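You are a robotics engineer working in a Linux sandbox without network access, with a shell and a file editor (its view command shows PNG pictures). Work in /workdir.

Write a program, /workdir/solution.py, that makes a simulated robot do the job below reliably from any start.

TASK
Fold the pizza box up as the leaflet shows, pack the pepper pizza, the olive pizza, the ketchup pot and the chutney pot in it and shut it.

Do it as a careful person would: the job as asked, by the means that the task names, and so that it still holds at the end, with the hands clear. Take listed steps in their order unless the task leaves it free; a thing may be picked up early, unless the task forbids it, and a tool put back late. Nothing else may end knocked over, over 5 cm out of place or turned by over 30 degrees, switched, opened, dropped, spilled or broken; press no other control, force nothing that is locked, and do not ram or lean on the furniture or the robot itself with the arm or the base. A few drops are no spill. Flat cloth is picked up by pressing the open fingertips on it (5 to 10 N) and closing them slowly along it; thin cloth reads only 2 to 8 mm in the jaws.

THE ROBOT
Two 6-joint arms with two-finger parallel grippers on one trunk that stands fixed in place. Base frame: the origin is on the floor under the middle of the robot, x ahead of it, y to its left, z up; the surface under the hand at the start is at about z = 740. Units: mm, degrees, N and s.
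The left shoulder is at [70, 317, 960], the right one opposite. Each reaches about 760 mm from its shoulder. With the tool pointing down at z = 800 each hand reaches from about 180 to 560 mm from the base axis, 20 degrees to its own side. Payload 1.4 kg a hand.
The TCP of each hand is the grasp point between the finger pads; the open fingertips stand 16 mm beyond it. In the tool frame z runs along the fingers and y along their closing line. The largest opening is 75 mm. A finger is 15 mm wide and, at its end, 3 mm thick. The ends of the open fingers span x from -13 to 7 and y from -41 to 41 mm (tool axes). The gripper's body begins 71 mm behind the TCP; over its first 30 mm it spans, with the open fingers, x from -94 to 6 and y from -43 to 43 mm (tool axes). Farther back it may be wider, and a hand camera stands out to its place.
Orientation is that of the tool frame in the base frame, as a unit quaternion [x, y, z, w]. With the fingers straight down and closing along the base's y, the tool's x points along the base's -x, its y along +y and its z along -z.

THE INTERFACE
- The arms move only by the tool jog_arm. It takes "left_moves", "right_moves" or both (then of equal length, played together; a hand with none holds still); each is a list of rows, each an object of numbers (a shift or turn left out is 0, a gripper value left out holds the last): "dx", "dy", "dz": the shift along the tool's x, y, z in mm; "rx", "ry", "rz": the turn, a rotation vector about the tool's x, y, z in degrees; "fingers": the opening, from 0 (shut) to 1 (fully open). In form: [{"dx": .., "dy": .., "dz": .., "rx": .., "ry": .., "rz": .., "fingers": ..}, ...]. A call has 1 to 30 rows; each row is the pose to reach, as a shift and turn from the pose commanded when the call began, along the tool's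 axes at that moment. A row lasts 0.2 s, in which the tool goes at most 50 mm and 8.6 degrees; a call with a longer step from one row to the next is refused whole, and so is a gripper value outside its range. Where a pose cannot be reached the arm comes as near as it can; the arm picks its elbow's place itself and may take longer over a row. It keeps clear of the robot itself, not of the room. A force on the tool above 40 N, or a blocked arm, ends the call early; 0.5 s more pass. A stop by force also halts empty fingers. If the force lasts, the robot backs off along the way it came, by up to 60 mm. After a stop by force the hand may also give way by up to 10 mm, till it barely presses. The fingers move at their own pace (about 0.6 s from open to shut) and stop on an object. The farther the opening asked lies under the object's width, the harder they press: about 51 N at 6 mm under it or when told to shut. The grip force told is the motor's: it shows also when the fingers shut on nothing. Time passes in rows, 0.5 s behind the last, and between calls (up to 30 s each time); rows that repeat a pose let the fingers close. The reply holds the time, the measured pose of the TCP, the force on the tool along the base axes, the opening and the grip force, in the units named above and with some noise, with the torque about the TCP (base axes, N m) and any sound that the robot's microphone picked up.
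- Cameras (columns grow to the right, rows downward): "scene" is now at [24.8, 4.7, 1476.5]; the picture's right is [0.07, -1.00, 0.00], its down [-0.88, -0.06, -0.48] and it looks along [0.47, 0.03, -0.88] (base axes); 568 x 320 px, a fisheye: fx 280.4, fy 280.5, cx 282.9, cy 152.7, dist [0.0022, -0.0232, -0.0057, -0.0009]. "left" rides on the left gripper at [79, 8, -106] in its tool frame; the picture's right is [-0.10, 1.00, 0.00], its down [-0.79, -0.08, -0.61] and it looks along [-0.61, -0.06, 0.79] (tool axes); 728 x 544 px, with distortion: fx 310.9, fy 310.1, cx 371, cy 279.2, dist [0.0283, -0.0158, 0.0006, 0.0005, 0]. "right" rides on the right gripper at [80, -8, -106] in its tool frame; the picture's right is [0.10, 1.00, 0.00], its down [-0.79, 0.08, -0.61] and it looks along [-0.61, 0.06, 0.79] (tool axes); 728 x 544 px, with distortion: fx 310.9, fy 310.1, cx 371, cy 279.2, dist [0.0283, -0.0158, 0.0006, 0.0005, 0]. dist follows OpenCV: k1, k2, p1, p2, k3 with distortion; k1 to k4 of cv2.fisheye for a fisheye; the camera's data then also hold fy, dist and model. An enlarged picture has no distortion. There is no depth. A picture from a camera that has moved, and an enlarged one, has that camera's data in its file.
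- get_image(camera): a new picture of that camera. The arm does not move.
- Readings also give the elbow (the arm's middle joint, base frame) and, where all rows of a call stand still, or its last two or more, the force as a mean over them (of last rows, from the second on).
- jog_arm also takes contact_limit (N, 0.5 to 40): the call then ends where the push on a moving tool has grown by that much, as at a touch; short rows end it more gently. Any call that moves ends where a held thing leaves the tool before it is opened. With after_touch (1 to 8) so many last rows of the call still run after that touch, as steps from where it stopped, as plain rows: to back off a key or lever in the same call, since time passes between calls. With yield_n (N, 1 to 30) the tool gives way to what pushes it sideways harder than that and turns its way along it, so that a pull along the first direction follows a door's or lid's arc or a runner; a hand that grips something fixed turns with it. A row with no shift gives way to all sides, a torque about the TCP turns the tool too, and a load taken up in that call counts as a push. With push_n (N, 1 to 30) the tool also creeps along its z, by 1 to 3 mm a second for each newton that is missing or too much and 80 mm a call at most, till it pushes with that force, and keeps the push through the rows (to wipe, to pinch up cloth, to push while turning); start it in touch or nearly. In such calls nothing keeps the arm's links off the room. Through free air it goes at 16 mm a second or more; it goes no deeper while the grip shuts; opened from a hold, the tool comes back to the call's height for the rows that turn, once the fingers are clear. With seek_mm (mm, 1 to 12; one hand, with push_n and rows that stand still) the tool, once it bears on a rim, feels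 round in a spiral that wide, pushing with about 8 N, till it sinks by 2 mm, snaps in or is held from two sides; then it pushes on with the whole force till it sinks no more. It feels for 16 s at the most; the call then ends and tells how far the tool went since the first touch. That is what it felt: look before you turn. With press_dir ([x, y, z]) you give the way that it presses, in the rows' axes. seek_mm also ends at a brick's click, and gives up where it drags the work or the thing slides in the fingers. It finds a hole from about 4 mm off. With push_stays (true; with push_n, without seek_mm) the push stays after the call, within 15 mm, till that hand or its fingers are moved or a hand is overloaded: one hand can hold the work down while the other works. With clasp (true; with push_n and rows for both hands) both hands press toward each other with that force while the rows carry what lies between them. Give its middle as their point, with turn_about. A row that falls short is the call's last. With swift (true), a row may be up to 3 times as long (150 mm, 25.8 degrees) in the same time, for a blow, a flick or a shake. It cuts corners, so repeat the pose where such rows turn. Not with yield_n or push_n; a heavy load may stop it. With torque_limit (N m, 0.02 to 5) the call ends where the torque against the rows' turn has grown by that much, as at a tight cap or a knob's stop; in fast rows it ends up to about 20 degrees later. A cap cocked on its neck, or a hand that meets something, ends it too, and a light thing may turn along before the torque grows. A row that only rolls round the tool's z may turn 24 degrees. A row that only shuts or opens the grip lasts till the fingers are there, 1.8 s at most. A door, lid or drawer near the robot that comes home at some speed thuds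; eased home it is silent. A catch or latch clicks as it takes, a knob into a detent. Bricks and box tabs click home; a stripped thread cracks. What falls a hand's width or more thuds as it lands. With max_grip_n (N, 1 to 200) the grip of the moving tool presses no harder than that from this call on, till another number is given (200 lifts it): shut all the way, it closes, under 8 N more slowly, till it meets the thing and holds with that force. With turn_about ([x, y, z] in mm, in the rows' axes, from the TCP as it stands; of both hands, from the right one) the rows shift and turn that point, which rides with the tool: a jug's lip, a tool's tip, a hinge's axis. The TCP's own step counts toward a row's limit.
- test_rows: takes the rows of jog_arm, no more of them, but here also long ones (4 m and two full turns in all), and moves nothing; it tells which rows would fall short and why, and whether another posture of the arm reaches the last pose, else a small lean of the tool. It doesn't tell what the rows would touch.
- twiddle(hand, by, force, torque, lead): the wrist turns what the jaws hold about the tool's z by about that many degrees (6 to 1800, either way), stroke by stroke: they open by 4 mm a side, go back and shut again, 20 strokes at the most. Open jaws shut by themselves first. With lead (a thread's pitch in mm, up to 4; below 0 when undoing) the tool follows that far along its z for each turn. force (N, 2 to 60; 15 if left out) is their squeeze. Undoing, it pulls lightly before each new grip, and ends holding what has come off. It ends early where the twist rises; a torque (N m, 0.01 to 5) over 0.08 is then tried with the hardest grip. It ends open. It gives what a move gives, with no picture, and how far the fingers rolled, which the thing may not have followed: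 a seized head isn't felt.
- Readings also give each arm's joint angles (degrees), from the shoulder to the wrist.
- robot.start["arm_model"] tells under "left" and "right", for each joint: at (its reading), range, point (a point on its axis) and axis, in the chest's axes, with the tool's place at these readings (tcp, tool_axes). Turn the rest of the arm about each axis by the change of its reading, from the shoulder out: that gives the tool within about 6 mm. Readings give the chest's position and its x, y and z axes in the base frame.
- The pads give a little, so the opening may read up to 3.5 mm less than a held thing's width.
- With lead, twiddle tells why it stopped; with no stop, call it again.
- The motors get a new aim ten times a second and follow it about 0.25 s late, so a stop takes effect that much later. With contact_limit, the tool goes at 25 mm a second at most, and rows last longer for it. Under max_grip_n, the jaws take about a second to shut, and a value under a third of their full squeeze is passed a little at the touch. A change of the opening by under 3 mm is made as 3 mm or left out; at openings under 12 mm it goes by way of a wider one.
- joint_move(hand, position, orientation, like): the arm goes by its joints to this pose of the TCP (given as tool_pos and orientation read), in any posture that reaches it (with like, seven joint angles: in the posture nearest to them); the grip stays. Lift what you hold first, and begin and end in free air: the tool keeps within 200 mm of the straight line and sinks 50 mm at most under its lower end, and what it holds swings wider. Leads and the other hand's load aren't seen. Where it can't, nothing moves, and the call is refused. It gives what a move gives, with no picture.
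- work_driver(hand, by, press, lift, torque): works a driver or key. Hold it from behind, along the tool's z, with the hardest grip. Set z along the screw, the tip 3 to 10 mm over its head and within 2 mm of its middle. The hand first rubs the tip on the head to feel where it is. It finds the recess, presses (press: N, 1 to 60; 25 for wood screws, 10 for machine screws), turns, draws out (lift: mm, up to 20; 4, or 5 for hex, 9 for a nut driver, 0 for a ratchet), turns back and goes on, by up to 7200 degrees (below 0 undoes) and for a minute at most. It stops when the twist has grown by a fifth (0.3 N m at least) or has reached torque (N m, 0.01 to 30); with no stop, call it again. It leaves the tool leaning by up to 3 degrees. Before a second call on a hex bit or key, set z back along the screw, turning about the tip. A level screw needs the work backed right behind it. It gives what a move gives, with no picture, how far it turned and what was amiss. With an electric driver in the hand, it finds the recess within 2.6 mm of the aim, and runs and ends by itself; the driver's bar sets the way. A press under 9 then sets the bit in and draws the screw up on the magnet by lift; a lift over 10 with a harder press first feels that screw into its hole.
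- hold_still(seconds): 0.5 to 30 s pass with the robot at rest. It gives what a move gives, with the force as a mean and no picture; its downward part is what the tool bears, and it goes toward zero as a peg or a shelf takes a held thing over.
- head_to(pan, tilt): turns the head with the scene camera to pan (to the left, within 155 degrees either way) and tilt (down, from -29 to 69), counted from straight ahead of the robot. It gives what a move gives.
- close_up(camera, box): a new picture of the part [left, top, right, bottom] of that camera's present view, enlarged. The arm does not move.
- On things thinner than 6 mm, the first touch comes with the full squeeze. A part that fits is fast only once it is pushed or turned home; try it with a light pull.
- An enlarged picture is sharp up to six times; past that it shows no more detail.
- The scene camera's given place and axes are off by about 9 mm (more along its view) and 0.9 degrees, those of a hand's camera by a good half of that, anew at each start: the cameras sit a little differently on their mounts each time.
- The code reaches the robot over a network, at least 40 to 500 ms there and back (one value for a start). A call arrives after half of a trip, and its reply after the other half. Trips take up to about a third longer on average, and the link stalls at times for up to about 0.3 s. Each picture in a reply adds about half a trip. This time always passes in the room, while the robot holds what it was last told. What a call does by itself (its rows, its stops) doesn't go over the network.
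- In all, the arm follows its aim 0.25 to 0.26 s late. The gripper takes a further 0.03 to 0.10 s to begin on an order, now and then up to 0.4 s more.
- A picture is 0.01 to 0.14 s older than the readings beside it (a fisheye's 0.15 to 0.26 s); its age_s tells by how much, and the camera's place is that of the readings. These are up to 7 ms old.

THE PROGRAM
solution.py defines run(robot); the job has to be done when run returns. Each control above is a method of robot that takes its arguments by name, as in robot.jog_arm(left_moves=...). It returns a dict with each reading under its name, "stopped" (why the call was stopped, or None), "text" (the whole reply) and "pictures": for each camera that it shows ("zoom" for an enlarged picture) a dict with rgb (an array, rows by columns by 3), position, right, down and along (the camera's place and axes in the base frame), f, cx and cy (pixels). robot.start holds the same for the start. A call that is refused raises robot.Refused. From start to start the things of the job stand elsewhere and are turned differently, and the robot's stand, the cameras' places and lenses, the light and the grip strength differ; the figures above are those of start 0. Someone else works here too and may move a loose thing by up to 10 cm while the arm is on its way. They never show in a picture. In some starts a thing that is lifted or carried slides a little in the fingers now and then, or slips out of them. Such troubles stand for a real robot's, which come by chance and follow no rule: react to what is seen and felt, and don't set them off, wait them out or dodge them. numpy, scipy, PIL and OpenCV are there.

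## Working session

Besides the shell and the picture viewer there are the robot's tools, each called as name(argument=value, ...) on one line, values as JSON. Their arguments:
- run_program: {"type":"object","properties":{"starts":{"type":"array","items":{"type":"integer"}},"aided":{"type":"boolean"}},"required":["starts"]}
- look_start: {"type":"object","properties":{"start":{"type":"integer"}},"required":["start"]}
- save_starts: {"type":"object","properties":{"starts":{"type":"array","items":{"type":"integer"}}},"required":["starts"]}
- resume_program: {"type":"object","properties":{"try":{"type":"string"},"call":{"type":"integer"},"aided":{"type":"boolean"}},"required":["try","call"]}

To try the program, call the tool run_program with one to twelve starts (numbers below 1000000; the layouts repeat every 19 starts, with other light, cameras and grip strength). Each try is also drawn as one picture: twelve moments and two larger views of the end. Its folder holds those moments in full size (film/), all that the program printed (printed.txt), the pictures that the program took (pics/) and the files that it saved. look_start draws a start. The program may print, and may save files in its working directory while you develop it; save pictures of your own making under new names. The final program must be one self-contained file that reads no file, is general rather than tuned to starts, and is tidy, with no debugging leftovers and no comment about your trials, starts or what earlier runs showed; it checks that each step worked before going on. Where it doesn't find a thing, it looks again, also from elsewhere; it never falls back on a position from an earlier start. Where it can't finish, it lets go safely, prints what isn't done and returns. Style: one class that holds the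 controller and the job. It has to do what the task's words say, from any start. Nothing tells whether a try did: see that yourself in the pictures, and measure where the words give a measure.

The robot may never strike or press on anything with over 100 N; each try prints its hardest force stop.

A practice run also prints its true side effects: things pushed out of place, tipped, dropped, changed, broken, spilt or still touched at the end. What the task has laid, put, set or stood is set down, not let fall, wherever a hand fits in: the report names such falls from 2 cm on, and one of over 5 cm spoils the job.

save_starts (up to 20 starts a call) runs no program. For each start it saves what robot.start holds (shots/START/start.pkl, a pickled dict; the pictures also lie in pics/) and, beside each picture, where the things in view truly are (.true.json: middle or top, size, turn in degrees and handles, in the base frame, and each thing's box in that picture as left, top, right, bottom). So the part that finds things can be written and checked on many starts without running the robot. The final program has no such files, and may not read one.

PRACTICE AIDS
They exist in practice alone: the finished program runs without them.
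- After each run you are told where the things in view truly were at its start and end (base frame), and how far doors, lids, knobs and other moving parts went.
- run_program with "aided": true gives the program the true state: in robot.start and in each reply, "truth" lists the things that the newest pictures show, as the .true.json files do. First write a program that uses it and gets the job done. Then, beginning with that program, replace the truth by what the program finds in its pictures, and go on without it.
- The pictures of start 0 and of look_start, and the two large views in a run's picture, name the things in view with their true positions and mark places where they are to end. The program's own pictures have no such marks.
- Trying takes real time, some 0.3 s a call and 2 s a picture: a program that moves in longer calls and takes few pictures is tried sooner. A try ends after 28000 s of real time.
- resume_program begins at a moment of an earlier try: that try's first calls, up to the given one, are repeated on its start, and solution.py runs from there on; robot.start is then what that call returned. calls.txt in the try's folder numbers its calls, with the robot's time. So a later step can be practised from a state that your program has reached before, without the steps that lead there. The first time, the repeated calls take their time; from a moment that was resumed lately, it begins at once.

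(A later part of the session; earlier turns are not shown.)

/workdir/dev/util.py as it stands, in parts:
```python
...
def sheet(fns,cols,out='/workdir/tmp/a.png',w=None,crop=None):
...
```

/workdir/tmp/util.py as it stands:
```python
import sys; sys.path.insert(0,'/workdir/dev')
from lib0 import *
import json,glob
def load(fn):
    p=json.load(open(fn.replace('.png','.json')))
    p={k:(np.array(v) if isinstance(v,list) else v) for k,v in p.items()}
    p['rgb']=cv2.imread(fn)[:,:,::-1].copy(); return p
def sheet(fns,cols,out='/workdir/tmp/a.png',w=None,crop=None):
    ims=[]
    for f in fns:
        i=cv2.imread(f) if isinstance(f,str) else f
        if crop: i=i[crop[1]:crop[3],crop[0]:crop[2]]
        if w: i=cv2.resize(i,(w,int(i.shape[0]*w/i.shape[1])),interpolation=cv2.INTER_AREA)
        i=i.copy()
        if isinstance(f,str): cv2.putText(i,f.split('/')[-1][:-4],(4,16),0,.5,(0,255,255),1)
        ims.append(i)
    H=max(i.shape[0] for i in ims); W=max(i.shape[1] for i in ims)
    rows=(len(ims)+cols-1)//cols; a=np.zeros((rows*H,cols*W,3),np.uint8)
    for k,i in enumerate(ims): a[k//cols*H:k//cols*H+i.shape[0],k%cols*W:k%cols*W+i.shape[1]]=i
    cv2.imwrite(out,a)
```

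```bash
cd /workdir; cat src/i_shut.py src/g_slide.py; ls; ls runs 2>/dev/null | tail
```

```text
    # ---------------------------------------------------------------- shutting

    def lid_pose(self, way, wall, lid, reach):
        """The place of the shut fingertips and the tool's axes that push the lid so far from its crease."""
        swing = wall + lid
        back = np.interp(swing, [0, 60, 100, 130], [way['back'], 46, 46, 38])
        axes = self.tool_axes(-Y, back, way['lean'], way['flip'])
        on_face, corner = (self.on_panel('lid', (way['x'], 146.7 + s, -2), back_wall=wall, lid=lid) for s in (reach, 184))
        if swing < 62:
            return corner + (184 - reach) * self.tool_axes(-Y, back - 14)[:, 2], axes
        return on_face, axes

    def shut_options(self):
        """Ways to lift the lid by its far edge, to push the back wall upright and the lid down."""
        path = [(0, 0, 184), (5, 35, 160), (6, 72, 125), (0, 78, 3), (90, 40, 3)]
        options = []
        for x, lean, flip, back in itertools.product((-30, 0, 30), range(-36, 37, 12), (1, -1), (44, 34, 24)):
            way = dict(x=x, lean=lean, flip=flip, back=back)
            places, axes = zip(*[self.lid_pose(way, *stage) for stage in path])
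            options.append(self.option(np.array([axes[0], *axes]), [places[0] + vec(0, 40, 70), *places], 0,
                                       cost=(lean / 45) ** 2 + abs(x) / 100 + (44 - back) / 30, foot=places[0], **way))
        return options

    def wall_options(self):
        """Ways to hold the front wall."""
        return [self.option(self.tool_axes(Y, 0, lean, flip), [(x, -93.2, 95), (x, -93.2, 20)], 34, cost=(lean / 45) ** 2 + abs(x) / 100,
                            spot=vec(x, -93.2, 20), lean=lean, flip=flip)
                for x, lean, flip in itertools.product((-30, 0, 30), range(-36, 37, 12), (1, -1))]

    def hold_wall(self, hold):
        hand, place = hold['hand'], hold['spot']
        self.settle(hand, self.stroke(hold, place + 44 * Z))
        self.settle(hand, self.stroke(hold, place), 10)
        self.move({hand: [self.stroke(hold, place, opening=0)]}, rest=5, max_grip_n=60)
        self.st('wall held', hand)

    def brace(self, hold, place, force):
        return self.stroke(hold, place, force * Y, 0, self.tool_axes(Y, -force / 3, hold['lean'], hold['flip']))

    def raise_lid(self, way, hold):
        hand = way['hand']

        def push(wall, lid, reach, shift=(0, 0, 0), force=(0, 0, 0)):
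            place, axes = self.lid_pose(way, wall, lid, reach)
            return self.stroke(way, place + shift, force, axes=axes)

        def go(tag, start, end, count=6, step=12, **more):
            self.move({hand: [push(*stage, **more) for stage in np.linspace(start, end, count)[1:]]}, step)
            self.show(tag, hand)

        self.settle(hand, push(0, 0, 184, (0, 40, 14)))
        self.settle(hand, push(0, 0, 184, (0, 14, 8)), 8)
        held = self.felt(hold)
        self.move({hand: [push(0, 0, 184, (0, 10, 2)), push(0, 0, 184, (0, 7, -3))]}, 4)
        self.show('table', hand)
        self.move({hand: [push(0, 0, 184, (0, 0, -1), (0, -force, -3)) for force in (0, 3, 6, 9)],
                   hold['hand']: [self.brace(hold, held, force) for force in (0, 2, 4, 6)]}, 4)
        self.show('corner', hand)
        go('4', (0, 0, 182), (1, 3, 181), 4, 4, force=(0, -7, 0))
        self.move({hold['hand']: [self.brace(hold, held, 3)], hand: [push(*stage, force=(0, -3, 1)) for stage in np.linspace((1, 3, 181), (4, 12, 170), 5)]}, 8)
        self.show('16', hand)
        go('40', (4, 12, 170), (5, 35, 160))
        go('60', (5, 35, 160), (6, 54, 145))
        go('75', (6, 56, 145), (5, 70, 110))
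        go('low', (5, 70, 110), (0, 72, 30), 4)
        self.settle(hand, push(0, 78, 3, (0, 9, 5)), 8)
        self.move({hand: [push(0, 78, 3, (0, 7, -3)), push(0, 78, 3, (0, -1, -3))]}, 4)
        self.show('crease', hand)
        self.snap((0, 90, 60), 70)
        self.push_wall(way, hold, held)

    def push_wall(self, way, hold, held):
        hand = way['hand']
        shift = (self.felt(way) - self.lid_pose(way, 0, 78, 2)[0]) * [0, 1, 0]

        def push(wall, inward, lift):
            c, s = cos_sin(wall)
            place = vec(way['x'], 96.6 + 53.5 * c + 1.5 * s, 1.5 + (53.5 - 4 * s) * s)
            return self.stroke(way, place + shift, vec(0, -inward * c - lift * s, lift * c - inward * s), axes=self.lid_pose(way, wall, 40, 0)[1])

        self.move({hand: [push(0, force, 0) for force in (4, 8, 11)], hold['hand']: [self.brace(hold, held, force) for force in (4, 8, 11)]}, 5)
        self.show('pushed', hand)
        for part in np.array_split(np.linspace(0, 54, 18), 3):
            self.move({hand: [push(wall, 11 - wall / 14, min(2 + wall / 3, 6)) for wall in part]}, 5)
            self.show(f'wall {part[-1]:.0f}', hand)
        self.move({hand: [push(wall, 7 - (wall - 54) / 9, 6) for wall in np.linspace(57, 88, 10)]}, 5)
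        self.show('wall 90', hand)
        self.call('hold_still', seconds=10)
        self.move({hand: [push(wall, 0, 0) for wall in (75, 60, 45)] + [self.stroke(way, vec(way['x'], 200, 40) + shift, axes=self.lid_pose(way, 45, 0, 0)[1])],
                   hold['hand']: [self.stroke(hold, held, opening=0)]}, 8)
        self.move({hold['hand']: [self.stroke(hold, held + height * Z) for height in (0, 0, 0, 75)]}, 10, max_grip_n=200)
        self.show('off', hand)

    def lid_angles(self, swing):
        """How the back wall and the lid share a swing, pushed from where they rest."""
        wall, lid = self.angles['back wall'], self.angles['lid']
        wall = np.interp(swing, [min(wall + lid, 140), 143, 153], [min(wall, 85), 85, 90])
        return {'back wall': wall, 'lid': swing - wall}

    def on_lid(self, x, swing, reach):
        return self.on_panel('lid', (x, 146.7 + reach, -1), **self.lid_angles(swing))

    def tuck_options(self):
        """Ways to lower the lid with one finger and to tuck its flap in with the other."""
        rest, options = self.angles['back wall'] + self.angles['lid'], []
        for x, lean, flip, back in itertools.product((-25, 0, 25), range(-30, 31, 10), (1, -1), (16, 0, -18, -36)):
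            start = self.on_lid(x, rest, 150) + 22 * Y
            axes = [self.tool_axes(-Y, tilt, lean, flip) for tilt in (back, back, 0, -14, 10)]
            places = [start + 70 * Z, start, self.on_lid(x, 160, 145), self.on_lid(x, 172, 110), self.on_lid(x, 180, 118)]
            options.append(self.option(axes, places, OPEN, -flip, (lean / 35) ** 2 + abs(x) / 60 + (16 - back) / 45,
                                       x=x, lean=lean, flip=flip, back=back, alone=2))
        return options

    def post_options(self):
        """Ways to stand the shut fingers on the table, against the back wall."""
        return [self.option(self.tool_axes(-Y, 17, lean, flip), [(0, 135, 80), (0, 107, 0)], 0, cost=(lean / 40) ** 2,
                            spot=vec(0, 107, 0), foot=vec(0, 107, 0), lean=lean, flip=flip)
                for lean, flip in itertools.product(range(-30, 31, 10), (1, -1))]

    def shut_lid(self, way, post):
        hand, x, flare = way['hand'], way['x'], self.angles['flap']
        rest = self.angles['back wall'] + self.angles['lid']

        def tool(back):
            return self.tool_axes(-Y, back, way['lean'], way['flip'])

        def lower(swing, back, reach, shift=(0, 0, 0), down=0.0):
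            return self.stroke(way, self.on_lid(x, swing, reach) + shift, -down * Z, axes=tool(back))

        def tuck(swing, flap, back, force):
            place = self.on_panel('flap', (x, 329.5 + 28, 0), flap=flap, **self.lid_angles(swing))
            return self.stroke(dict(way, finger=way['flip']), place, force * Y, OPEN, tool(back))

        def go(tag, rows, step):
            self.move({hand: rows}, step)
            self.show(tag, hand, way['finger']); self.st('   outer', hand, -way['finger'])

        self.settle(hand, lower(rest, way['back'], 150, (0, 22, 60)))
        go('behind', [lower(rest, way['back'], 150, (0, 22, 0))], 15)
        go('120', [lower(swing, way['back'], 150) for swing in np.linspace(rest, 120, 6)], 12)
        go('145', [lower(swing, way['back'], 150, down=1) for swing in np.linspace(120, 145, 5)], 10)
        go('160', [lower(*stage, down=1.5) for stage in np.linspace((145, way['back'], 150), (160, 0, 145), 5)], 8)
        self.snap((0, -30, 70), 60)
        self.angles.update(self.lid_angles(160))
        self.peek(hand)
        spot = post['spot'] + x * X
        self.travel(post['hand'], self.stroke(post, spot + vec(0, 28, 80)))
        self.peek(post['hand'])
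        self.settle(post['hand'], self.stroke(post, spot + vec(0, 14, 14)))
        self.press(dict(post, spot=spot))
        self.snap((0, -30, 70), 60)
        go('half', [tuck(*stage) for stage in np.linspace((161, flare, -1, 0), (162, 85, -4, 5), 5)], 6)
        go('in', [tuck(*stage) for stage in np.linspace((162, 85, -4, 5), (163, 110, -8, 10), 5)], 6)
        self.snap((0, -60, 70), 50)
        go('down', [tuck(*stage) for stage in np.linspace((163, 110, -8, 10), (172, 106, -14, 10), 6)], 5)
        go('eased', [tuck(*stage) for stage in np.linspace((172, 106, -14, 10), (171, 80, -10, 0), 4)], 6)
        self.snap((0, -60, 60), 50)
        go('rolled', [lower(172, back, 118, down=2) for back in (-4, 4, 10)], 6)
        go('home', [lower(swing, 10, 118, down=down) for swing, down in ((175, 4), (178, 6), (180, 8))], 4)
        go('let go', [lower(180, 10, 118, (0, 0, height)) for height in (0, 15, 70)], 12)
        self.let_up(post)

    # ---------------------------------------------------------------- sliding the box

    def grip_options(self, sides, ys):
        """Ways to take an upright side from above."""
        options = []
        for side, y, lean, flip in itertools.product(sides, ys, (-32, -16, 0, 16, 32), (1, -1)):
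            angle, sign = self.angles[side + ' side'], SIDES[side]
            place = self.on_panel(side + ' side', (sign * 131, y, CARD / 2))
            if angle > 55 and self.things_distance(self.in_room(place - sign * 18 * X)) > 4:
                axes = self.tool_axes(-sign * X, min(90 - angle, 5), lean, flip)
                options.append(self.option(axes, [place + 55 * Z, place], 30, cost=(lean / 60) ** 2, spot=place, side=side))
        skip = [name for name in PANELS if name.endswith('side') or self.lies_flat(name, self.angles) or abs(self.angles[name]) < 20 and name.endswith('ear')]
        return self.clear_of_card(options, self.angles, skip, 4) if options else []

    def drag_options(self):
        """Ways to press both open fingertips on the base of the flat blank."""
        return [self.option(about(2, roll) @ self.tool_axes(Y, 0, lean), [(x, y, 60), (x, y, CARD)], OPEN, cost=1 + (lean / 30) ** 2,
                            spot=vec(x, y, CARD), foot=vec(x, y, 0))
                for x, y, roll, lean in itertools.product((-40, 40), (-40, 50), range(0, 360, 45), (-20, 0, 20))]

    def slide(self, goal):
        """Slides the box over the table toward a new place: by one of its sides, or the flat blank under the fingertips."""
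        boxes = self.slide_path(goal)
        options = self.grip_options(SIDES, (-55, 0, 55)) or self.drag_options()
        plans = []
        for hand in HANDS:
            cost, q = self.rate(hand, options, boxes)
            cost[1:][abs(np.diff(q[:, :, 1, 5], axis=0)) > 90] = np.inf
            total = np.maximum.accumulate(cost) + 2.0 * np.arange(9)[::-1, None]
            total[:2] = np.inf
            last, best = np.unravel_index(total.argmin(), total.shape)
            plans.append((total[last, best], last, dict(options[best], hand=hand)))
        cost, last, way = min(plans, key=lambda plan: plan[0])
        if not np.isfinite(cost):
            raise Trouble('no hand can move the box')
        self.note('slide', cost, last, way)
        hand, place, gripped = way['hand'], way['spot'], 'side' in way
        self.approach(way)
        frames = np.c_[self.resampled(boxes[:last + 1], 16), np.full(16, way['frame'][3])]
        frames[:, :3] += np.linspace(self.box - boxes[0], np.zeros(3), 16)
        if gripped:
            self.settle(hand, self.stroke(way, place + 30 * Z))
            self.move({hand: [self.stroke(way, place), self.stroke(way, place, opening=0)]}, 12, rest=4, max_grip_n=25)
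            self.move({hand: [self.stroke(dict(way, frame=frame), place + 3 * Z, opening=0) for frame in frames]}, 14)
        else:
            self.settle(hand, self.stroke(way, place + 10 * Z))
            self.move({hand: [self.stroke(way, place - 3 * Z)]}, 5)
            place = self.felt(way)
            self.move({hand: [self.stroke(dict(way, frame=frame), place, -10 * Z) for frame in frames]}, 10)
        way['frame'] = frames[-1]
        self.set_box(frames[-1])
        if gripped:
            self.settle(hand, self.stroke(way, place + Z, opening=0))
        self.st('slid', hand)
        self.move({hand: [self.stroke(way, place + Z)] * 3 + [self.stroke(way, place + 55 * Z)]}, 20)

    def shape_points(self, angles):
        """Points on the outlines of all panels, in the box frame."""
        points = np.vstack([shift + np.c_[outline, np.full(len(outline), CARD / 2)] @ axes.T
                            for outline, (axes, shift) in zip(self.outlines, self.panel_frames(angles).values())])
        return points[np.unique(np.round(points / [22, 22, 60]), axis=0, return_index=True)[1]]

    def box_room(self, boxes, angles):
        """How much room the box has at these places: from other things, and from falling off the table."""
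        origin, frame = self.box_frame(boxes)
        points = origin[..., None, :] + self.shape_points(angles) @ np.swapaxes(frame, -1, -2)
        borne = origin[..., None, :] + BORNE @ np.swapaxes(frame, -1, -2)
        near = self.things_distance(points, [name for name in self.things if name not in self.loose_things()])
        return np.minimum(np.minimum(self.room_distance(points + 0.2 * (points - TABLE) * Z), near).min(-1), self.table_room(borne).min(-1))

    def table_room(self, points):
        pose, half = self.table
        return -box_distance((points[..., :2] - pose[:2]) @ about(2, pose[2])[:2, :2], -half, half)

    def slide_map(self):
        """A lattice of places round the box, the room that it has at each, and the fare for the cheapest slide there."""
        steps = np.stack(np.meshgrid(np.arange(-17, 18), np.arange(-17, 18), np.arange(-8, 9), indexing='ij'), -1)
        boxes = self.box + steps * [20, 20, 7.5]
        room = np.array([self.box_room(layer, self.angles) for layer in boxes])
        toll = np.where(room > min(room[17, 17, 8] - 2, -3), np.clip(15 - room, 0, 20) / 60, np.inf)
        strides = np.linalg.norm(steps[16:19, 16:19, 7:10] * [0.08, 0.08, 0.11], axis=-1)
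        fares = np.where(steps.any(-1), np.inf, 0)
        for _ in range(45):
            fares = np.minimum(fares, grey_erosion(fares, structure=-strides, mode='nearest') + toll)
        return boxes, room, fares

    def slide_path(self, goal):
        """Nine places along the cheapest slide toward a goal."""
        boxes, _, fares = self.slide_map()
        index = np.array(np.unravel_index((np.linalg.norm(boxes - goal, axis=-1) + np.where(fares < np.inf, 0, 1e4)).argmin(), fares.shape))
        path = [boxes[tuple(index)]]
        while fares[tuple(index)] > 0:
            around = np.clip(index + np.array(list(itertools.product((-1, 0, 1), repeat=3))), 0, np.subtract(fares.shape, 1))
            index = around[fares[tuple(around.T)].argmin()]
            path.insert(0, boxes[tuple(index)])
        path = np.array(path)
        for _ in range(3):
            path[1:-1] = (path[:-2] + 2 * path[1:-1] + path[2:]) / 4
        return self.resampled(path, 9)

    @staticmethod
    def resampled(path, count):
        return np.transpose([np.interp(np.linspace(0, len(path) - 1, count), np.arange(len(path)), column) for column in path.T])

    def placements(self, *shapes):
        """Places that the box can be slid to, with room for these shapes too, and the fare for each."""
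        boxes, room, fares = self.slide_map()
        keep = (fares < np.inf) & ((room > 0) | (fares == 0))
        boxes, room, fares = boxes[keep], room[keep], fares[keep]
        keep = (self.random.random(len(fares)) < 900 / len(fares)) | (fares == 0)
        boxes, room, fares = boxes[keep], room[keep], fares[keep]
        for angles in shapes:
            keep = self.box_room(boxes, angles) > np.where(fares > 0, 15, 4)
            boxes, room, fares = boxes[keep], room[keep], fares[keep]
        return boxes, fares + (fares > 0) * (1.2 + np.maximum(abs(boxes[:, 1] + 60) - 170, 0) / 100 + np.maximum(16 - room, 0) / 10)
__pycache__
dev
mk.sh
pics
runs
shots
solution.py
src
src_ctx10
src_ctx11
src_ctx8
src_ctx9
start0
tmp
065_start14
065_start15
065_start17
065_start8
066_start12
066_start13
066_start16
066_start18
066_start3
066_start4
```

```bash
cd /workdir; cat tmp/g; cat mk.sh
```

```text
#!/bin/bash
# g RUN_startN from to [egrep pattern] : compact log between call numbers
awk -v a=$2 -v b=$3 '{n=substr($1,2)+0; if(n>=a&&n<=b) print}' /workdir/runs/$1/log.txt | grep -v -e '   B' -e '^\[[0-9 s]*\] KEY jog_arm stopped' -e 'stops so far' -e '] snap' -e '] SAVED' -e '   outer' | grep -E "${4:-.}" | sed -E 's/^\[([0-9]+) [0-9]+s\]/\1/; s/ tip / /; s/np.float64//g; s/array//g; s/; the commanded pose is now the measured one//; s/, approached as far as the arm can//; s/ lag \[[^]]*\]//; s/\[ +/[/g; s/ +/ /g; s/\. / /g; s/\.\]/]/g; s/ cpu [0-9]+//; s/stopped in row//; s/ \(1 is at the shoulder\)//' | cut -c1-${5:-170}
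#!/bin/bash
# mk.sh experiment.py [state.pkl] : builds a development solution.py
cd /workdir; cat src/[a-w]*.py src/x_dev.py dev/base1.py > solution.py
if [ -n "$2" ]; then python -c "
import base64,zlib,sys; print('BLOB=%r'%base64.b64encode(zlib.compress(open('$2','rb').read())).decode())" >> solution.py; else echo "BLOB=None" >> solution.py; fi
cat $1 >> solution.py; python -m py_compile solution.py
```

```bash
cd /workdir; tmp/g 066_start12 887 1500 . 200 | head -150
```

```text
887 things pepp[-0.8 0.2 -0.2] oliv[0.9 -0.3 -0.3] ketc[-0.5 0.6 48.7] chut[0.4 0.1 18.7]
887 LOOKED put the tray back RBE=84 RFE=90 RS=90 RW=98 LBE=83 LS=90 FW=90 WT=81 LW=100 F=63 LFE=90 IW=98 box[342 -94 119]
887 place raise the back wall inf 3.32 [401 65 171.8] box [341 -95 119.3]
887 slide raise the back wall 0.0 8 l{'spot': [101.9, -55.0, 30.9], 'side': 'right'} box [341 -95 119.3]
899 slid l [101.2 -55.2 31.8] F [0.1 -0.3 -5.7] w 2.4 g 22.7 box[404 64 172] tilt1
905 things pepp[1.6 -0.7 -0.4] oliv[1.4 -0.4 -0.4] ketc[0.4 0.2 -2.3] chut[1.1 -0.5 -34.3]
905 plan raise the back wall 0.4 r{'x': 0, 'lean': -12, 'flip': 1, 'back': 34} l{'spot': [0.0, -93.2, 20.0], 'lean': 0, 'flip': -1} box [402 63.4 172.3]
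916 wall held l [0.2 -93.4 18.9] F [-1.2 0 -0.3] w 8.8 g 51.9 box[404 64 172]
919 STOPPED  3 (right hand): the arm was blocked (forearm on something outside)
919 KEY jog_arm the right forearm leant on something, up to 14 N 
932 things pepp[1.3 -1.7 -0.5] oliv[1.4 -1.1 -1.4] ketc[1.1 0.2 -3.3] chut[1.1 -0.5 -34.3]
932 LOOKED raise the back wall RBE=84 RFE=90 RS=90 RW=98 LBE=83 LS=90 FW=90 WT=83 LW=100 F=63 LFE=90 IW=96 box[404 64 172]
932 plan raise the back wall 0.4 r{'x': 0, 'lean': -12, 'flip': 1, 'back': 34} l{'spot': [0.0, -93.2, 20.0], 'lean': 0, 'flip': -1} box [402 63.4 172.3]
941 wall held l [-2.1 -93.2 18.8] F [7.8 -1.5 1.4] w 8.6 g 52.3 box[405 63 172]
945 KEY jog_arm the right forearm leant on something, up to 4 N 
946 KEY jog_arm the right forearm leant on something, up to 5 N 
947 KEY jog_arm the right forearm leant on something, up to 6 N 
948 KEY jog_arm the right forearm leant on something, up to 5 N 
949 KEY jog_arm the right forearm leant on something, up to 4 N 
951 UNSETTLED right [3 -1.4 -0.5] q [-20.9 30.6 128.4 16.5 54.5 -8.3] lack [-0.1 -0.2 -0.1 -0.5 0.1 0.2] trim [-0.1 0.1 0.4 -0.2 -0.2 -0.1] F [2.3 -1.9 -1.7]
955 table r [-0.5 339.1 -0.6] F [1.8 9.6 17.8] w 0.0 g 36.4 box[405 63 172]
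956 corner r [0.7 336.4 -0.4] F [1.3 24.2 22.6] w 0.0 g 36.4 F=69 box[405 58 172]
957 4 r [-0.9 332.8 4.8] F [0.4 6.8 -4.8] w 0.0 g 36.5 F=71 box[406 61 172]
958 16 r [-5.1 326.6 33 ] F [-0.9 5.5 -4.2] w 0.0 g 36.2 L=5 F=66 box[408 65 173]
959 40 r [-7.4 298 87.5] F [0.3 12.7 0.9] w 0.0 g 36.1 L=28 WT=86 IW=94 box[409 72 173]
960 STOPPED  10 (right hand): the force on the tool passed its limit at 44 N (the readings are from after the stop)
973 things pepp[1.7 -1.4 -0.6] oliv[1.7 -1.6 -0.6] ketc[1 -0 -4.3] chut[0.7 -0.8 -35.3]
973 LOOKED raise the back wall RBE=84 RFE=90 RS=90 L=10 RW=98 LBE=83 LS=90 FW=89 WT=91 LW=100 F=63 LFE=90 IW=88 box[415 119 174]
973 plan pack the olive pizza 1.12 l{'spot': [2.0, -0.0, 11.0], 'lean': 0} box [412.7 118.4 174.3]
976 sight olive pizza [-2.1 2.1 0 ]
980 grasp l [-23 -17.1 10.3] F [-2.4 0.8 2 ] w 46.4 g 2.5 box[415 119 174]
987 set l [-19.3 -30.3 14.8] F [0.7 -0 6.9] w 46.2 g 2.6 box[415 119 174]
994 things pepp[1.7 -1.4 -0.6] oliv[-10.8 -83.5 -4.6] ketc[1 -0 -4.3] chut[1.3 -0.8 -35.3]
994 MISS thing olive pizza
994 LOOKED pack the olive pizza RBE=84 RFE=90 RS=90 L=10 RW=98 LBE=83 LS=90 FW=89 WT=91 LW=100 F=63 LFE=90 IW=88 box[415 119 174]
994 place raise the back wall inf 2.23 [392.7 58.4 174.3] box [412.7 118.4 174.3]
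994 slide raise the back wall 0.0 8 l{'spot': [101.8, -55.0, 30.9], 'side': 'right'} box [412.7 118.4 174.3]
1004 slid l [102.4 -56.3 32.4] F [4 -3.7 0.6] w 2.4 g 26.5 box[396 60 174]
1010 things pepp[1.3 -1 -0.6] oliv[-11.2 -83 -4.6] ketc[0.3 0.4 -4.3] chut[0.6 -0.4 -35.3]
1010 MISS thing olive pizza
1010 plan raise the back wall 0.42 r{'x': 0, 'lean': -12, 'flip': 1, 'back': 34} l{'spot': [0.0, -93.2, 20.0], 'lean': 0, 'flip': -1} box [394 59.3 174.3]
1018 wall held l [-1.3 -92.9 18.8] F [8.2 -2.6 2.4] w 8.8 g 52.0 box[396 59 174]
1022 KEY jog_arm the right forearm leant on something, up to 6 N 
1026 table r [0.1 340.2 -0.8] F [4.2 10.9 19.2] w 0.0 g 36.2 box[396 59 174]
1027 corner r [1.8 337 -0.8] F [4.6 25.1 24 ] w 0.0 g 36.8 box[396 51 174]
1028 4 r [3.2 322 10.3] F [0.2 2.6 -4.1] w 0.0 g 36.4 L=13 F=65 box[396 51 174]
1029 16 r [-2 315.3 41 ] F [-4.3 2.7 -4.8] w 0.0 g 36.7 L=19 box[397 51 175]
1030 40 r [-3.4 282.4 96.8] F [0.1 1.8 -3.4] w 0.0 g 36.3 L=33 F=63 box[397 51 175]
1031 60 r [-0.9 222.8 129.3] F [-6.2 3 -1.2] w 0.0 g 37.0 L=48 box[398 51 175]
1032 75 r [2.3 179.3 112.2] F [-0.3 2.6 3 ] w 0.0 g 36.4 BW=11 L=66 box[398 51 175]
1033 low r [2.7 162.9 26.5] F [3.2 5.2 5.2] w 0.0 g 36.7 BW=5 L=64 box[398 52 175]
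1036 crease r [0.6 150.8 1.5] F [1.8 5 4.8] w 0.0 g 37.2 L=62 box[398 53 175]
1038 pushed r [0.5 145.4 4.2] F [3.1 12.5 0.9] w 0.0 g 36.6 BW=10 WT=93 box[399 55 175]
1039 wall 16 r [0.9 142.1 19.4] F [-3.2 6.2 -6.9] w 0.0 g 37.0 BW=27 L=41 box[398 54 175]
1040 wall 35 r [0.4 132.8 36.3] F [1.4 4.4 -7.2] w 0.0 g 36.7 BW=52 RBE=87 L=31 LBE=87 box[398 51 175]
1041 wall 54 r [0.8 122.7 45.2] F [0.4 3.3 -7.2] w 0.0 g 36.3 BW=71 box[397 48 175]
1042 wall 90 r [0.7 103 51.1] F [2.9 17.3 9 ] w 0.0 g 36.6 BW=91 RBE=95 LBE=95 box[397 49 175]
1045 off r [-4 198 39] F [-3.6 -0.8 -4.8] w 0.0 g 36.6 BW=46 RBE=86 LBE=86 IW=86 box[398 52 176]
1049 LOOKED raise the back wall BW=46 RBE=86 RFE=90 RS=90 L=32 RW=98 LBE=86 LS=90 FW=89 WT=93 LW=100 F=63 LFE=90 IW=86 box[398 52 176]
1049 plan shut the lid 1.08 l{'x': 0, 'lean': -20, 'flip': 1, 'back': -18} r{'spot': [0.0, 107.0, 0.0], 'lean': 0, 'flip': 1} box [396.1 51.3 176.3]
1055 behind l [-0.2 184.8 182.8] F [-8 7.4 1.9] w 72.6 g 0.0 box[398 52 176]
1056 120 l [-3.5 40.3 179.1] F [-5.9 3.8 -0.4] w 72.6 g 0.5 BW=73 L=46 box[398 52 176]
1057 145 l [-2.3 -22 138.5] F [-3.6 2.2 1.1] w 72.6 g 0.5 L=56 box[398 52 176]
1058 160 l [-5 -20.4 114.1] F [6.3 -5.1 9.9] w 75.0 g 12.8 L=70 F=53 box[400 47 175]
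1070 hold r [3.3 109.7 -4.1] F [-3.1 -0.3 20 ] w 0.0 g 39.6 BW=84 RBE=89 LBE=89 box[400 46 175]
1072 STOPPED  10 (left hand): the force on the tool passed its limit at 44 N (the readings are from after the stop)
1082 LOOKED shut the lid BW=62 RBE=88 RFE=90 RS=90 L=45 RW=98 LBE=88 LS=90 FW=89 WT=93 LW=100 F=59 LFE=90 IW=86 box[402 66 175]
1082 plan shut the lid 0.84 l{'x': 0, 'lean': -10, 'flip': 1, 'back': -18} r{'spot': [0.0, 107.0, 0.0], 'lean': 0, 'flip': 1} box [400 65.3 175.3]
1090 behind l [3.2 98.1 192.2] F [-3.8 3.3 1.3] w 75.0 g 0.1 BW=48 L=39 box[402 66 175]
1091 120 l [1.4 38.9 182.1] F [-8 2.7 0.1] w 75.0 g 0.1 box[402 66 175]
1092 145 l [2.5 -23.4 141.4] F [-6.4 2 0.3] w 75.0 g 0.1 box[402 66 175]
1093 160 l [0.2 -34.9 108.8] F [3.9 -1.5 0.3] w 75.0 g 0.0 box[402 66 175]
1107 hold r [2.4 109.5 -4.4] F [-2.5 -0.7 22.3] w 0.0 g 39.8 BW=61 L=44 box[402 80 176]
1109 half l [-3.9 0 97.4] F [-2.8 0.8 1.8] w 75.0 g 0.1 box[402 80 176]
1110 in l [-7.6 26.8 105 ] F [-1.9 1.2 0.9] w 75.0 g 0.0 box[402 80 176]
1112 down l [-6.1 19 87.4] F [1.1 -0.1 3.5] w 75.0 g 0.1 box[402 80 176]
1113 eased l [-2.7 -17.1 71.5] F [3.7 -0.6 -1 ] w 75.0 g 0.0 box[402 80 176]
1115 rolled l [-1.4 -14.2 73.6] F [7.3 -3.9 1.1] w 75.0 g 0.0 box[402 80 176]
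1116 home l [3 -22.2 54.6] F [3.9 -2.1 1.9] w 75.0 g 0.0 box[402 80 176]
1117 let go l [-0.9 -19 124.3] F [-1.1 -0.3 -3.2] w 75.0 g 0.1 F=64 box[402 80 176]
1121 LOOKED shut the lid BW=57 RBE=87 RFE=90 RS=90 L=39 RW=98 LBE=87 LS=90 FW=89 WT=93 LW=100 F=64 LFE=90 IW=86 box[402 84 176]
1121 plan shut the lid 0.84 l{'x': 0, 'lean': -10, 'flip': 1, 'back': -18} r{'spot': [0.0, 107.0, 0.0], 'lean': 0, 'flip': 1} box [399.9 83.3 176.3]
1127 behind l [2 139 202.2] F [-5.8 5 5.6] w 75.0 g 0.0 BW=14 RBE=85 L=75 F=73 box[402 84 176]
1128 120 l [2.5 48.7 190.4] F [-4.6 2.7 5.7] w 75.0 g 0.1 RBE=127 L=86 LBE=124 F=78 box[402 84 176]
1129 145 l [3.8 -21 144.6] F [-1.2 0.4 5 ] w 75.0 g 0.0 L=99 RW=122 LW=110 F=72 box[402 84 176]
1130 160 l [0.4 -37.4 108.2] F [1.3 -1.9 2.7] w 74.8 g 0.0 L=111 RW=112 F=70 box[405 78 175]
1145 hold r [4.2 111 -4.3] F [-2.5 0.2 20.8] w 0.0 g 40.0 BW=28 RBE=99 L=72 RW=98 LBE=100 LW=100 F=88 box[406 117 177]
1147 half l [-5.4 -0.2 98.3] F [0.3 -1.8 3.4] w 75.0 g 0.1 box[406 117 177]
1148 in l [-8.1 25.9 103.8] F [-1.5 -0.1 2.2] w 75.0 g 0.3 F=64 box[406 117 177]
1150 down l [-6.1 18.7 87.4] F [1 0.8 2.7] w 75.0 g 0.0 box[406 117 177]
1151 eased l [-4.8 -18.3 71.2] F [2.2 1 -1.3] w 75.0 g 0.0 box[406 117 177]
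1153 rolled l [-4.2 -12.8 73 ] F [5.9 -2.6 0.5] w 75.0 g 0.0 box[406 117 177]
1154 home l [1.2 -20.9 54.2] F [0.3 0.4 2.6] w 75.0 g 0.1 box[406 117 177]
1155 let go l [-3 -18.6 123.1] F [-1.1 0.3 -3.3] w 75.0 g 0.1 box[406 117 177]
1159 LOOKED shut the lid BW=30 RBE=99 RFE=90 RS=90 L=72 RW=98 LBE=100 LS=90 FW=89 WT=93 LW=100 F=64 LFE=90 IW=86 box[406 117 177]
1159 plan shut the lid 0.68 l{'x': 0, 'lean': -20, 'flip': 1, 'back': 0} r{'spot': [0.0, 107.0, 0.0], 'lean': 0, 'flip': 1} box [403.7 116.4 177.3]
1167 behind l [3 129.9 172.8] F [-6.5 7.2 1.4] w 75.0 g 0.1 box[406 117 177]
1168 120 l [-0.4 54.4 174.1] F [-6.1 4.8 2.2] w 75.0 g 0.2 BW=41 RBE=104 L=76 LBE=102 box[407 127 178]
1169 145 l [2.1 -22.3 139.8] F [-5.9 3.3 -0.4] w 75.0 g 0.1 L=86 RW=104 LW=103 box[407 129 179]
1170 160 l [3.3 -40.4 106.5] F [-2 0.7 7.3] w 74.8 g 0.0 L=100 box[407 129 179]
1180 hold r [2.5 112.2 -5.5] F [-2 -0.6 23.1] w 0.0 g 39.7 BW=58 RBE=170 LBE=170 box[407 130 179]
1182 half l [-3.7 -6.6 94 ] F [0.3 -2 3.6] w 75.0 g 0.1 F=73 box[407 130 179]
1183 in l [-3.3 14.3 97 ] F [-3.1 -2.8 0.9] w 75.0 g 0.2 F=111 box[407 130 179]
1185 down l [-4.3 13.8 85.2] F [1.2 -1.1 5.9] w 75.0 g 0.1 L=101 box[407 131 179]
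1186 eased l [-6.8 3.4 83.5] F [-2.3 3.9 4 ] w 75.0 g 0.3 box[408 136 179]
1188 rolled l [-6.1 10.9 81.5] F [3.9 -0.3 11.3] w 75.0 g 0.4 BW=49 L=108 box[408 136 179]
1189 STOPPED  6 (left hand): the force on the tool passed its limit at 43 N (the readings are from after the stop)
1199 LOOKED shut the lid BW=35 RBE=103 RFE=90 RS=90 L=76 RW=98 LBE=103 LS=90 FW=89 WT=93 LW=100 F=64 LFE=90 IW=86 box[410 150 179]
1199 plan shut the lid 0.68 l{'x': 0, 'lean': -20, 'flip': 1, 'back': 0} r{'spot': [0.0, 107.0, 0.0], 'lean': 0, 'flip': 1} box [407.5 149.4 179.3]
1208 behind l [3.3 103.6 172.2] F [0.8 0.4 1.1] w 75.0 g 0.1 BW=30 RBE=106 L=79 LBE=105 F=72 box[410 150 179]
1209 120 l [1 57.1 170.6] F [-5.7 4.9 2 ] w 75.0 g 0.0 BW=41 RBE=111 L=76 LBE=108 F=64 box[410 156 -179] tilt1
1210 145 l [3 -20.8 139.8] F [-4.5 3.6 0.6] w 75.0 g 0.6 L=83 RW=103 LW=103 F=62 box[401 181 -171] tilt4
1211 160 l [-1.4 -23.7 111.2] F [2.2 3.5 5.3] w 75.0 g 0.6 L=108 F=60 box[400 187 -171]
1223 hold r [2.3 109.4 -5.1] F [1.4 2.9 23.5] w 0.0 g 39.8 BW=38 RBE=167 box[400 189 -171]
1225 half l [-2.6 -8.9 97.1] F [-0.8 -5.3 13.8] w 75.0 g 0.2 BW=20 RBE=170 L=126 box[401 186 -171]
1226 in l [-5 15.8 99.7] F [-1.8 -1.7 3 ] w 75.0 g 0.0 RBE=167 L=120 LBE=166 F=93 box[403 186 -172]
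1228 down l [-4.3 10.5 82.8] F [0.4 -1.3 5.3] w 75.0 g 0.1 BW=24 RBE=170 L=126 F=101 box[402 185 -172]
1229 eased l [-5.2 -0.5 81.9] F [-4.7 3.6 1.8] w 75.0 g 0.2 BW=22 box[402 192 -172]
1231 rolled l [-7.9 20.2 87.8] F [3.9 0 23.8] w 75.0 g 0.3 BW=6 RBE=165 LBE=164 box[402 193 -172]
1232 home l [-5.5 10.2 65.5] F [2 1.5 20.8] w 75.0 g 0.2 BW=21 RBE=170 LBE=169 F=125 box[402 193 -172]
1233 let go l [0.7 -20.7 122.9] F [-0.2 -0.4 -2.9] w 75.0 g 0.0 BW=28 RBE=152 L=98 LBE=151 F=109 box[409 231 -175] tilt12
1235 KEY jog_arm heard thud
1237 LOOKED shut the lid BW=27 RBE=151 RFE=90 RS=90 L=98 RW=103 LBE=150 LS=90 FW=89 WT=93 LW=104 F=108 LFE=90 IW=86 box[432 432 -58] tilt92
1237 END [] BW=27 RBE=151 RFE=90 RS=90 L=98 RW=103 LBE=150 LS=90 FW=89 WT=93 LW=104 F=108 LFE=90 IW=86 box[432 432 -58] tilt92
```

```bash
cd /workdir; ls runs/066_start12/pics | grep png | tail -75 | tr '\n' ' '; cat tmp/v.py; grep -n "" runs/066_start12/calls.txt | sed -n 1050,1075p | cut -c1-150
```

```text
517_zoom.png 520_left.png 527_right.png 538_zoom.png 545_zoom.png 549_left.png 564_zoom.png 567_right.png 575_left.png 583_zoom.png 590_zoom.png 593_left.png 604_zoom.png 607_right.png 620_right.png 641_right.png 659_right.png 663_zoom.png 665_right.png 679_right.png 699_right.png 713_right.png 718_zoom.png 721_left.png 734_zoom.png 736_right.png 750_right.png 764_right.png 784_right.png 803_right.png 807_zoom.png 808_zoom.png 809_zoom.png 812_left.png 822_zoom.png 823_zoom.png 824_zoom.png 827_left.png 838_zoom.png 839_zoom.png 840_zoom.png 843_left.png 849_left.png 859_zoom.png 860_zoom.png 861_zoom.png 863_left.png 869_left.png 877_zoom.png 878_zoom.png 879_zoom.png 881_left.png 896_left.png 904_zoom.png 905_zoom.png 906_zoom.png 909_left.png 920_left.png 932_zoom.png 933_zoom.png 934_zoom.png 937_left.png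 948_zoom.png 949_zoom.png 950_zoom.png 954_left.png 966_zoom.png 967_zoom.png 968_zoom.png 971_left.png 981_right.png 994_zoom.png 995_zoom.png 996_zoom.png 999_left.png from util import *
import sys,os
d=sorted(glob.glob('/workdir/runs/*'),key=os.path.getmtime)[-1] if sys.argv[1]=='-' else glob.glob(f'/workdir/runs/{int(sys.argv[1]):03d}_*')[0]
pat=sys.argv[2].split(','); cols=int(sys.argv[3]); w=int(sys.argv[4])
f=[x for x in sorted(glob.glob(d+'/pics/*.png')) if any(p in os.path.basename(x) for p in pat) and '000_' not in os.path.basename(x)]
if len(sys.argv)>5: f=eval('f['+sys.argv[5]+']')
print(d,len(f)); sheet(f,cols,w=w)
1050:1050 2070.7 s joint_move
1051:1051 2076.0 s jog_arm
1052:1052 2076.2 s get_image
1053:1053 2077.2 s jog_arm
1054:1054 2078.2 s jog_arm
1055:1055 2080.1 s jog_arm
1056:1056 2084.2 s jog_arm
1057:1057 2086.9 s jog_arm
1058:1058 2088.6 s jog_arm
1059:1059 2088.8 s close_up
1060:1060 2089.1 s get_image
1061:1061 2090.1 s joint_move
1062:1062 2094.2 s jog_arm
1063:1063 2094.4 s get_image
1064:1064 2096.1 s jog_arm
1065:1065 2097.0 s jog_arm
1066:1066 2097.8 s jog_arm
1067:1067 2098.8 s jog_arm
1068:1068 2099.7 s jog_arm
1069:1069 2101.0 s jog_arm
1070:1070 2102.9 s jog_arm
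1071:1071 2103.1 s close_up
1072:1072 2105.8 s jog_arm
1073:1073 2106.7 s jog_arm
1074:1074 2108.0 s jog_arm
1075:1075 2109.7 s jog_arm
```

```bash
cd /workdir; ls runs/066_start12/pics | grep png | grep -E '^1[0-9]{3}' | tr '\n' ' '; cd tmp; python - <<'E'
from util import *
d='/workdir/runs/066_start12/pics/'
sheet([d+x for x in ('1049_zoom.png','1052_left.png','1059_zoom.png','1060_left.png','1063_right.png','1071_zoom.png')],3,w=560)
E
```

```text
1008_right.png 1035_zoom.png 1036_zoom.png 1037_zoom.png 1040_left.png 1046_left.png 1057_zoom.png 1058_zoom.png 1059_zoom.png 1062_left.png 1073_zoom.png 1074_zoom.png 1075_zoom.png 1078_left.png 1086_right.png 1102_zoom.png 1115_zoom.png 1118_left.png 1125_zoom.png 1126_left.png 1129_right.png 1137_zoom.png 1148_zoom.png 1150_left.png 1160_zoom.png 1161_left.png 1164_right.png 1175_zoom.png 1178_zoom.png 1181_zoom.png 1188_zoom.png 1190_left.png 1198_zoom.png 1199_left.png 1202_right.png 1213_zoom.png 1216_zoom.png 1219_zoom.png 1226_zoom.png 1228_left.png 1239_zoom.png 1240_left.png 1243_right.png 1249_zoom.png 1252_zoom.png 1255_zoom.png 1267_zoom.png 1269_left.png 1280_zoom.png 1281_left.png 1284_right.png 1292_zoom.png 1295_zoom.png 1298_zoom.png 1305_zoom.png [ WARN:0@0.236] global loadsave.cpp:275 findDecoder imread_('/workdir/runs/066_start12/pics/1049_zoom.png'): can't open/read file: check file path/integrity
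Traceback (most recent call last):
  File "<stdin>", line 3, in <module>
  File "/workdir/tmp/util.py", line 13, in sheet
    if w: i=cv2.resize(i,(w,int(i.shape[0]*w/i.shape[1])),interpolation=cv2.INTER_AREA)
                                ^^^^^^^
AttributeError: 'NoneType' object has no attribute 'shape'
```

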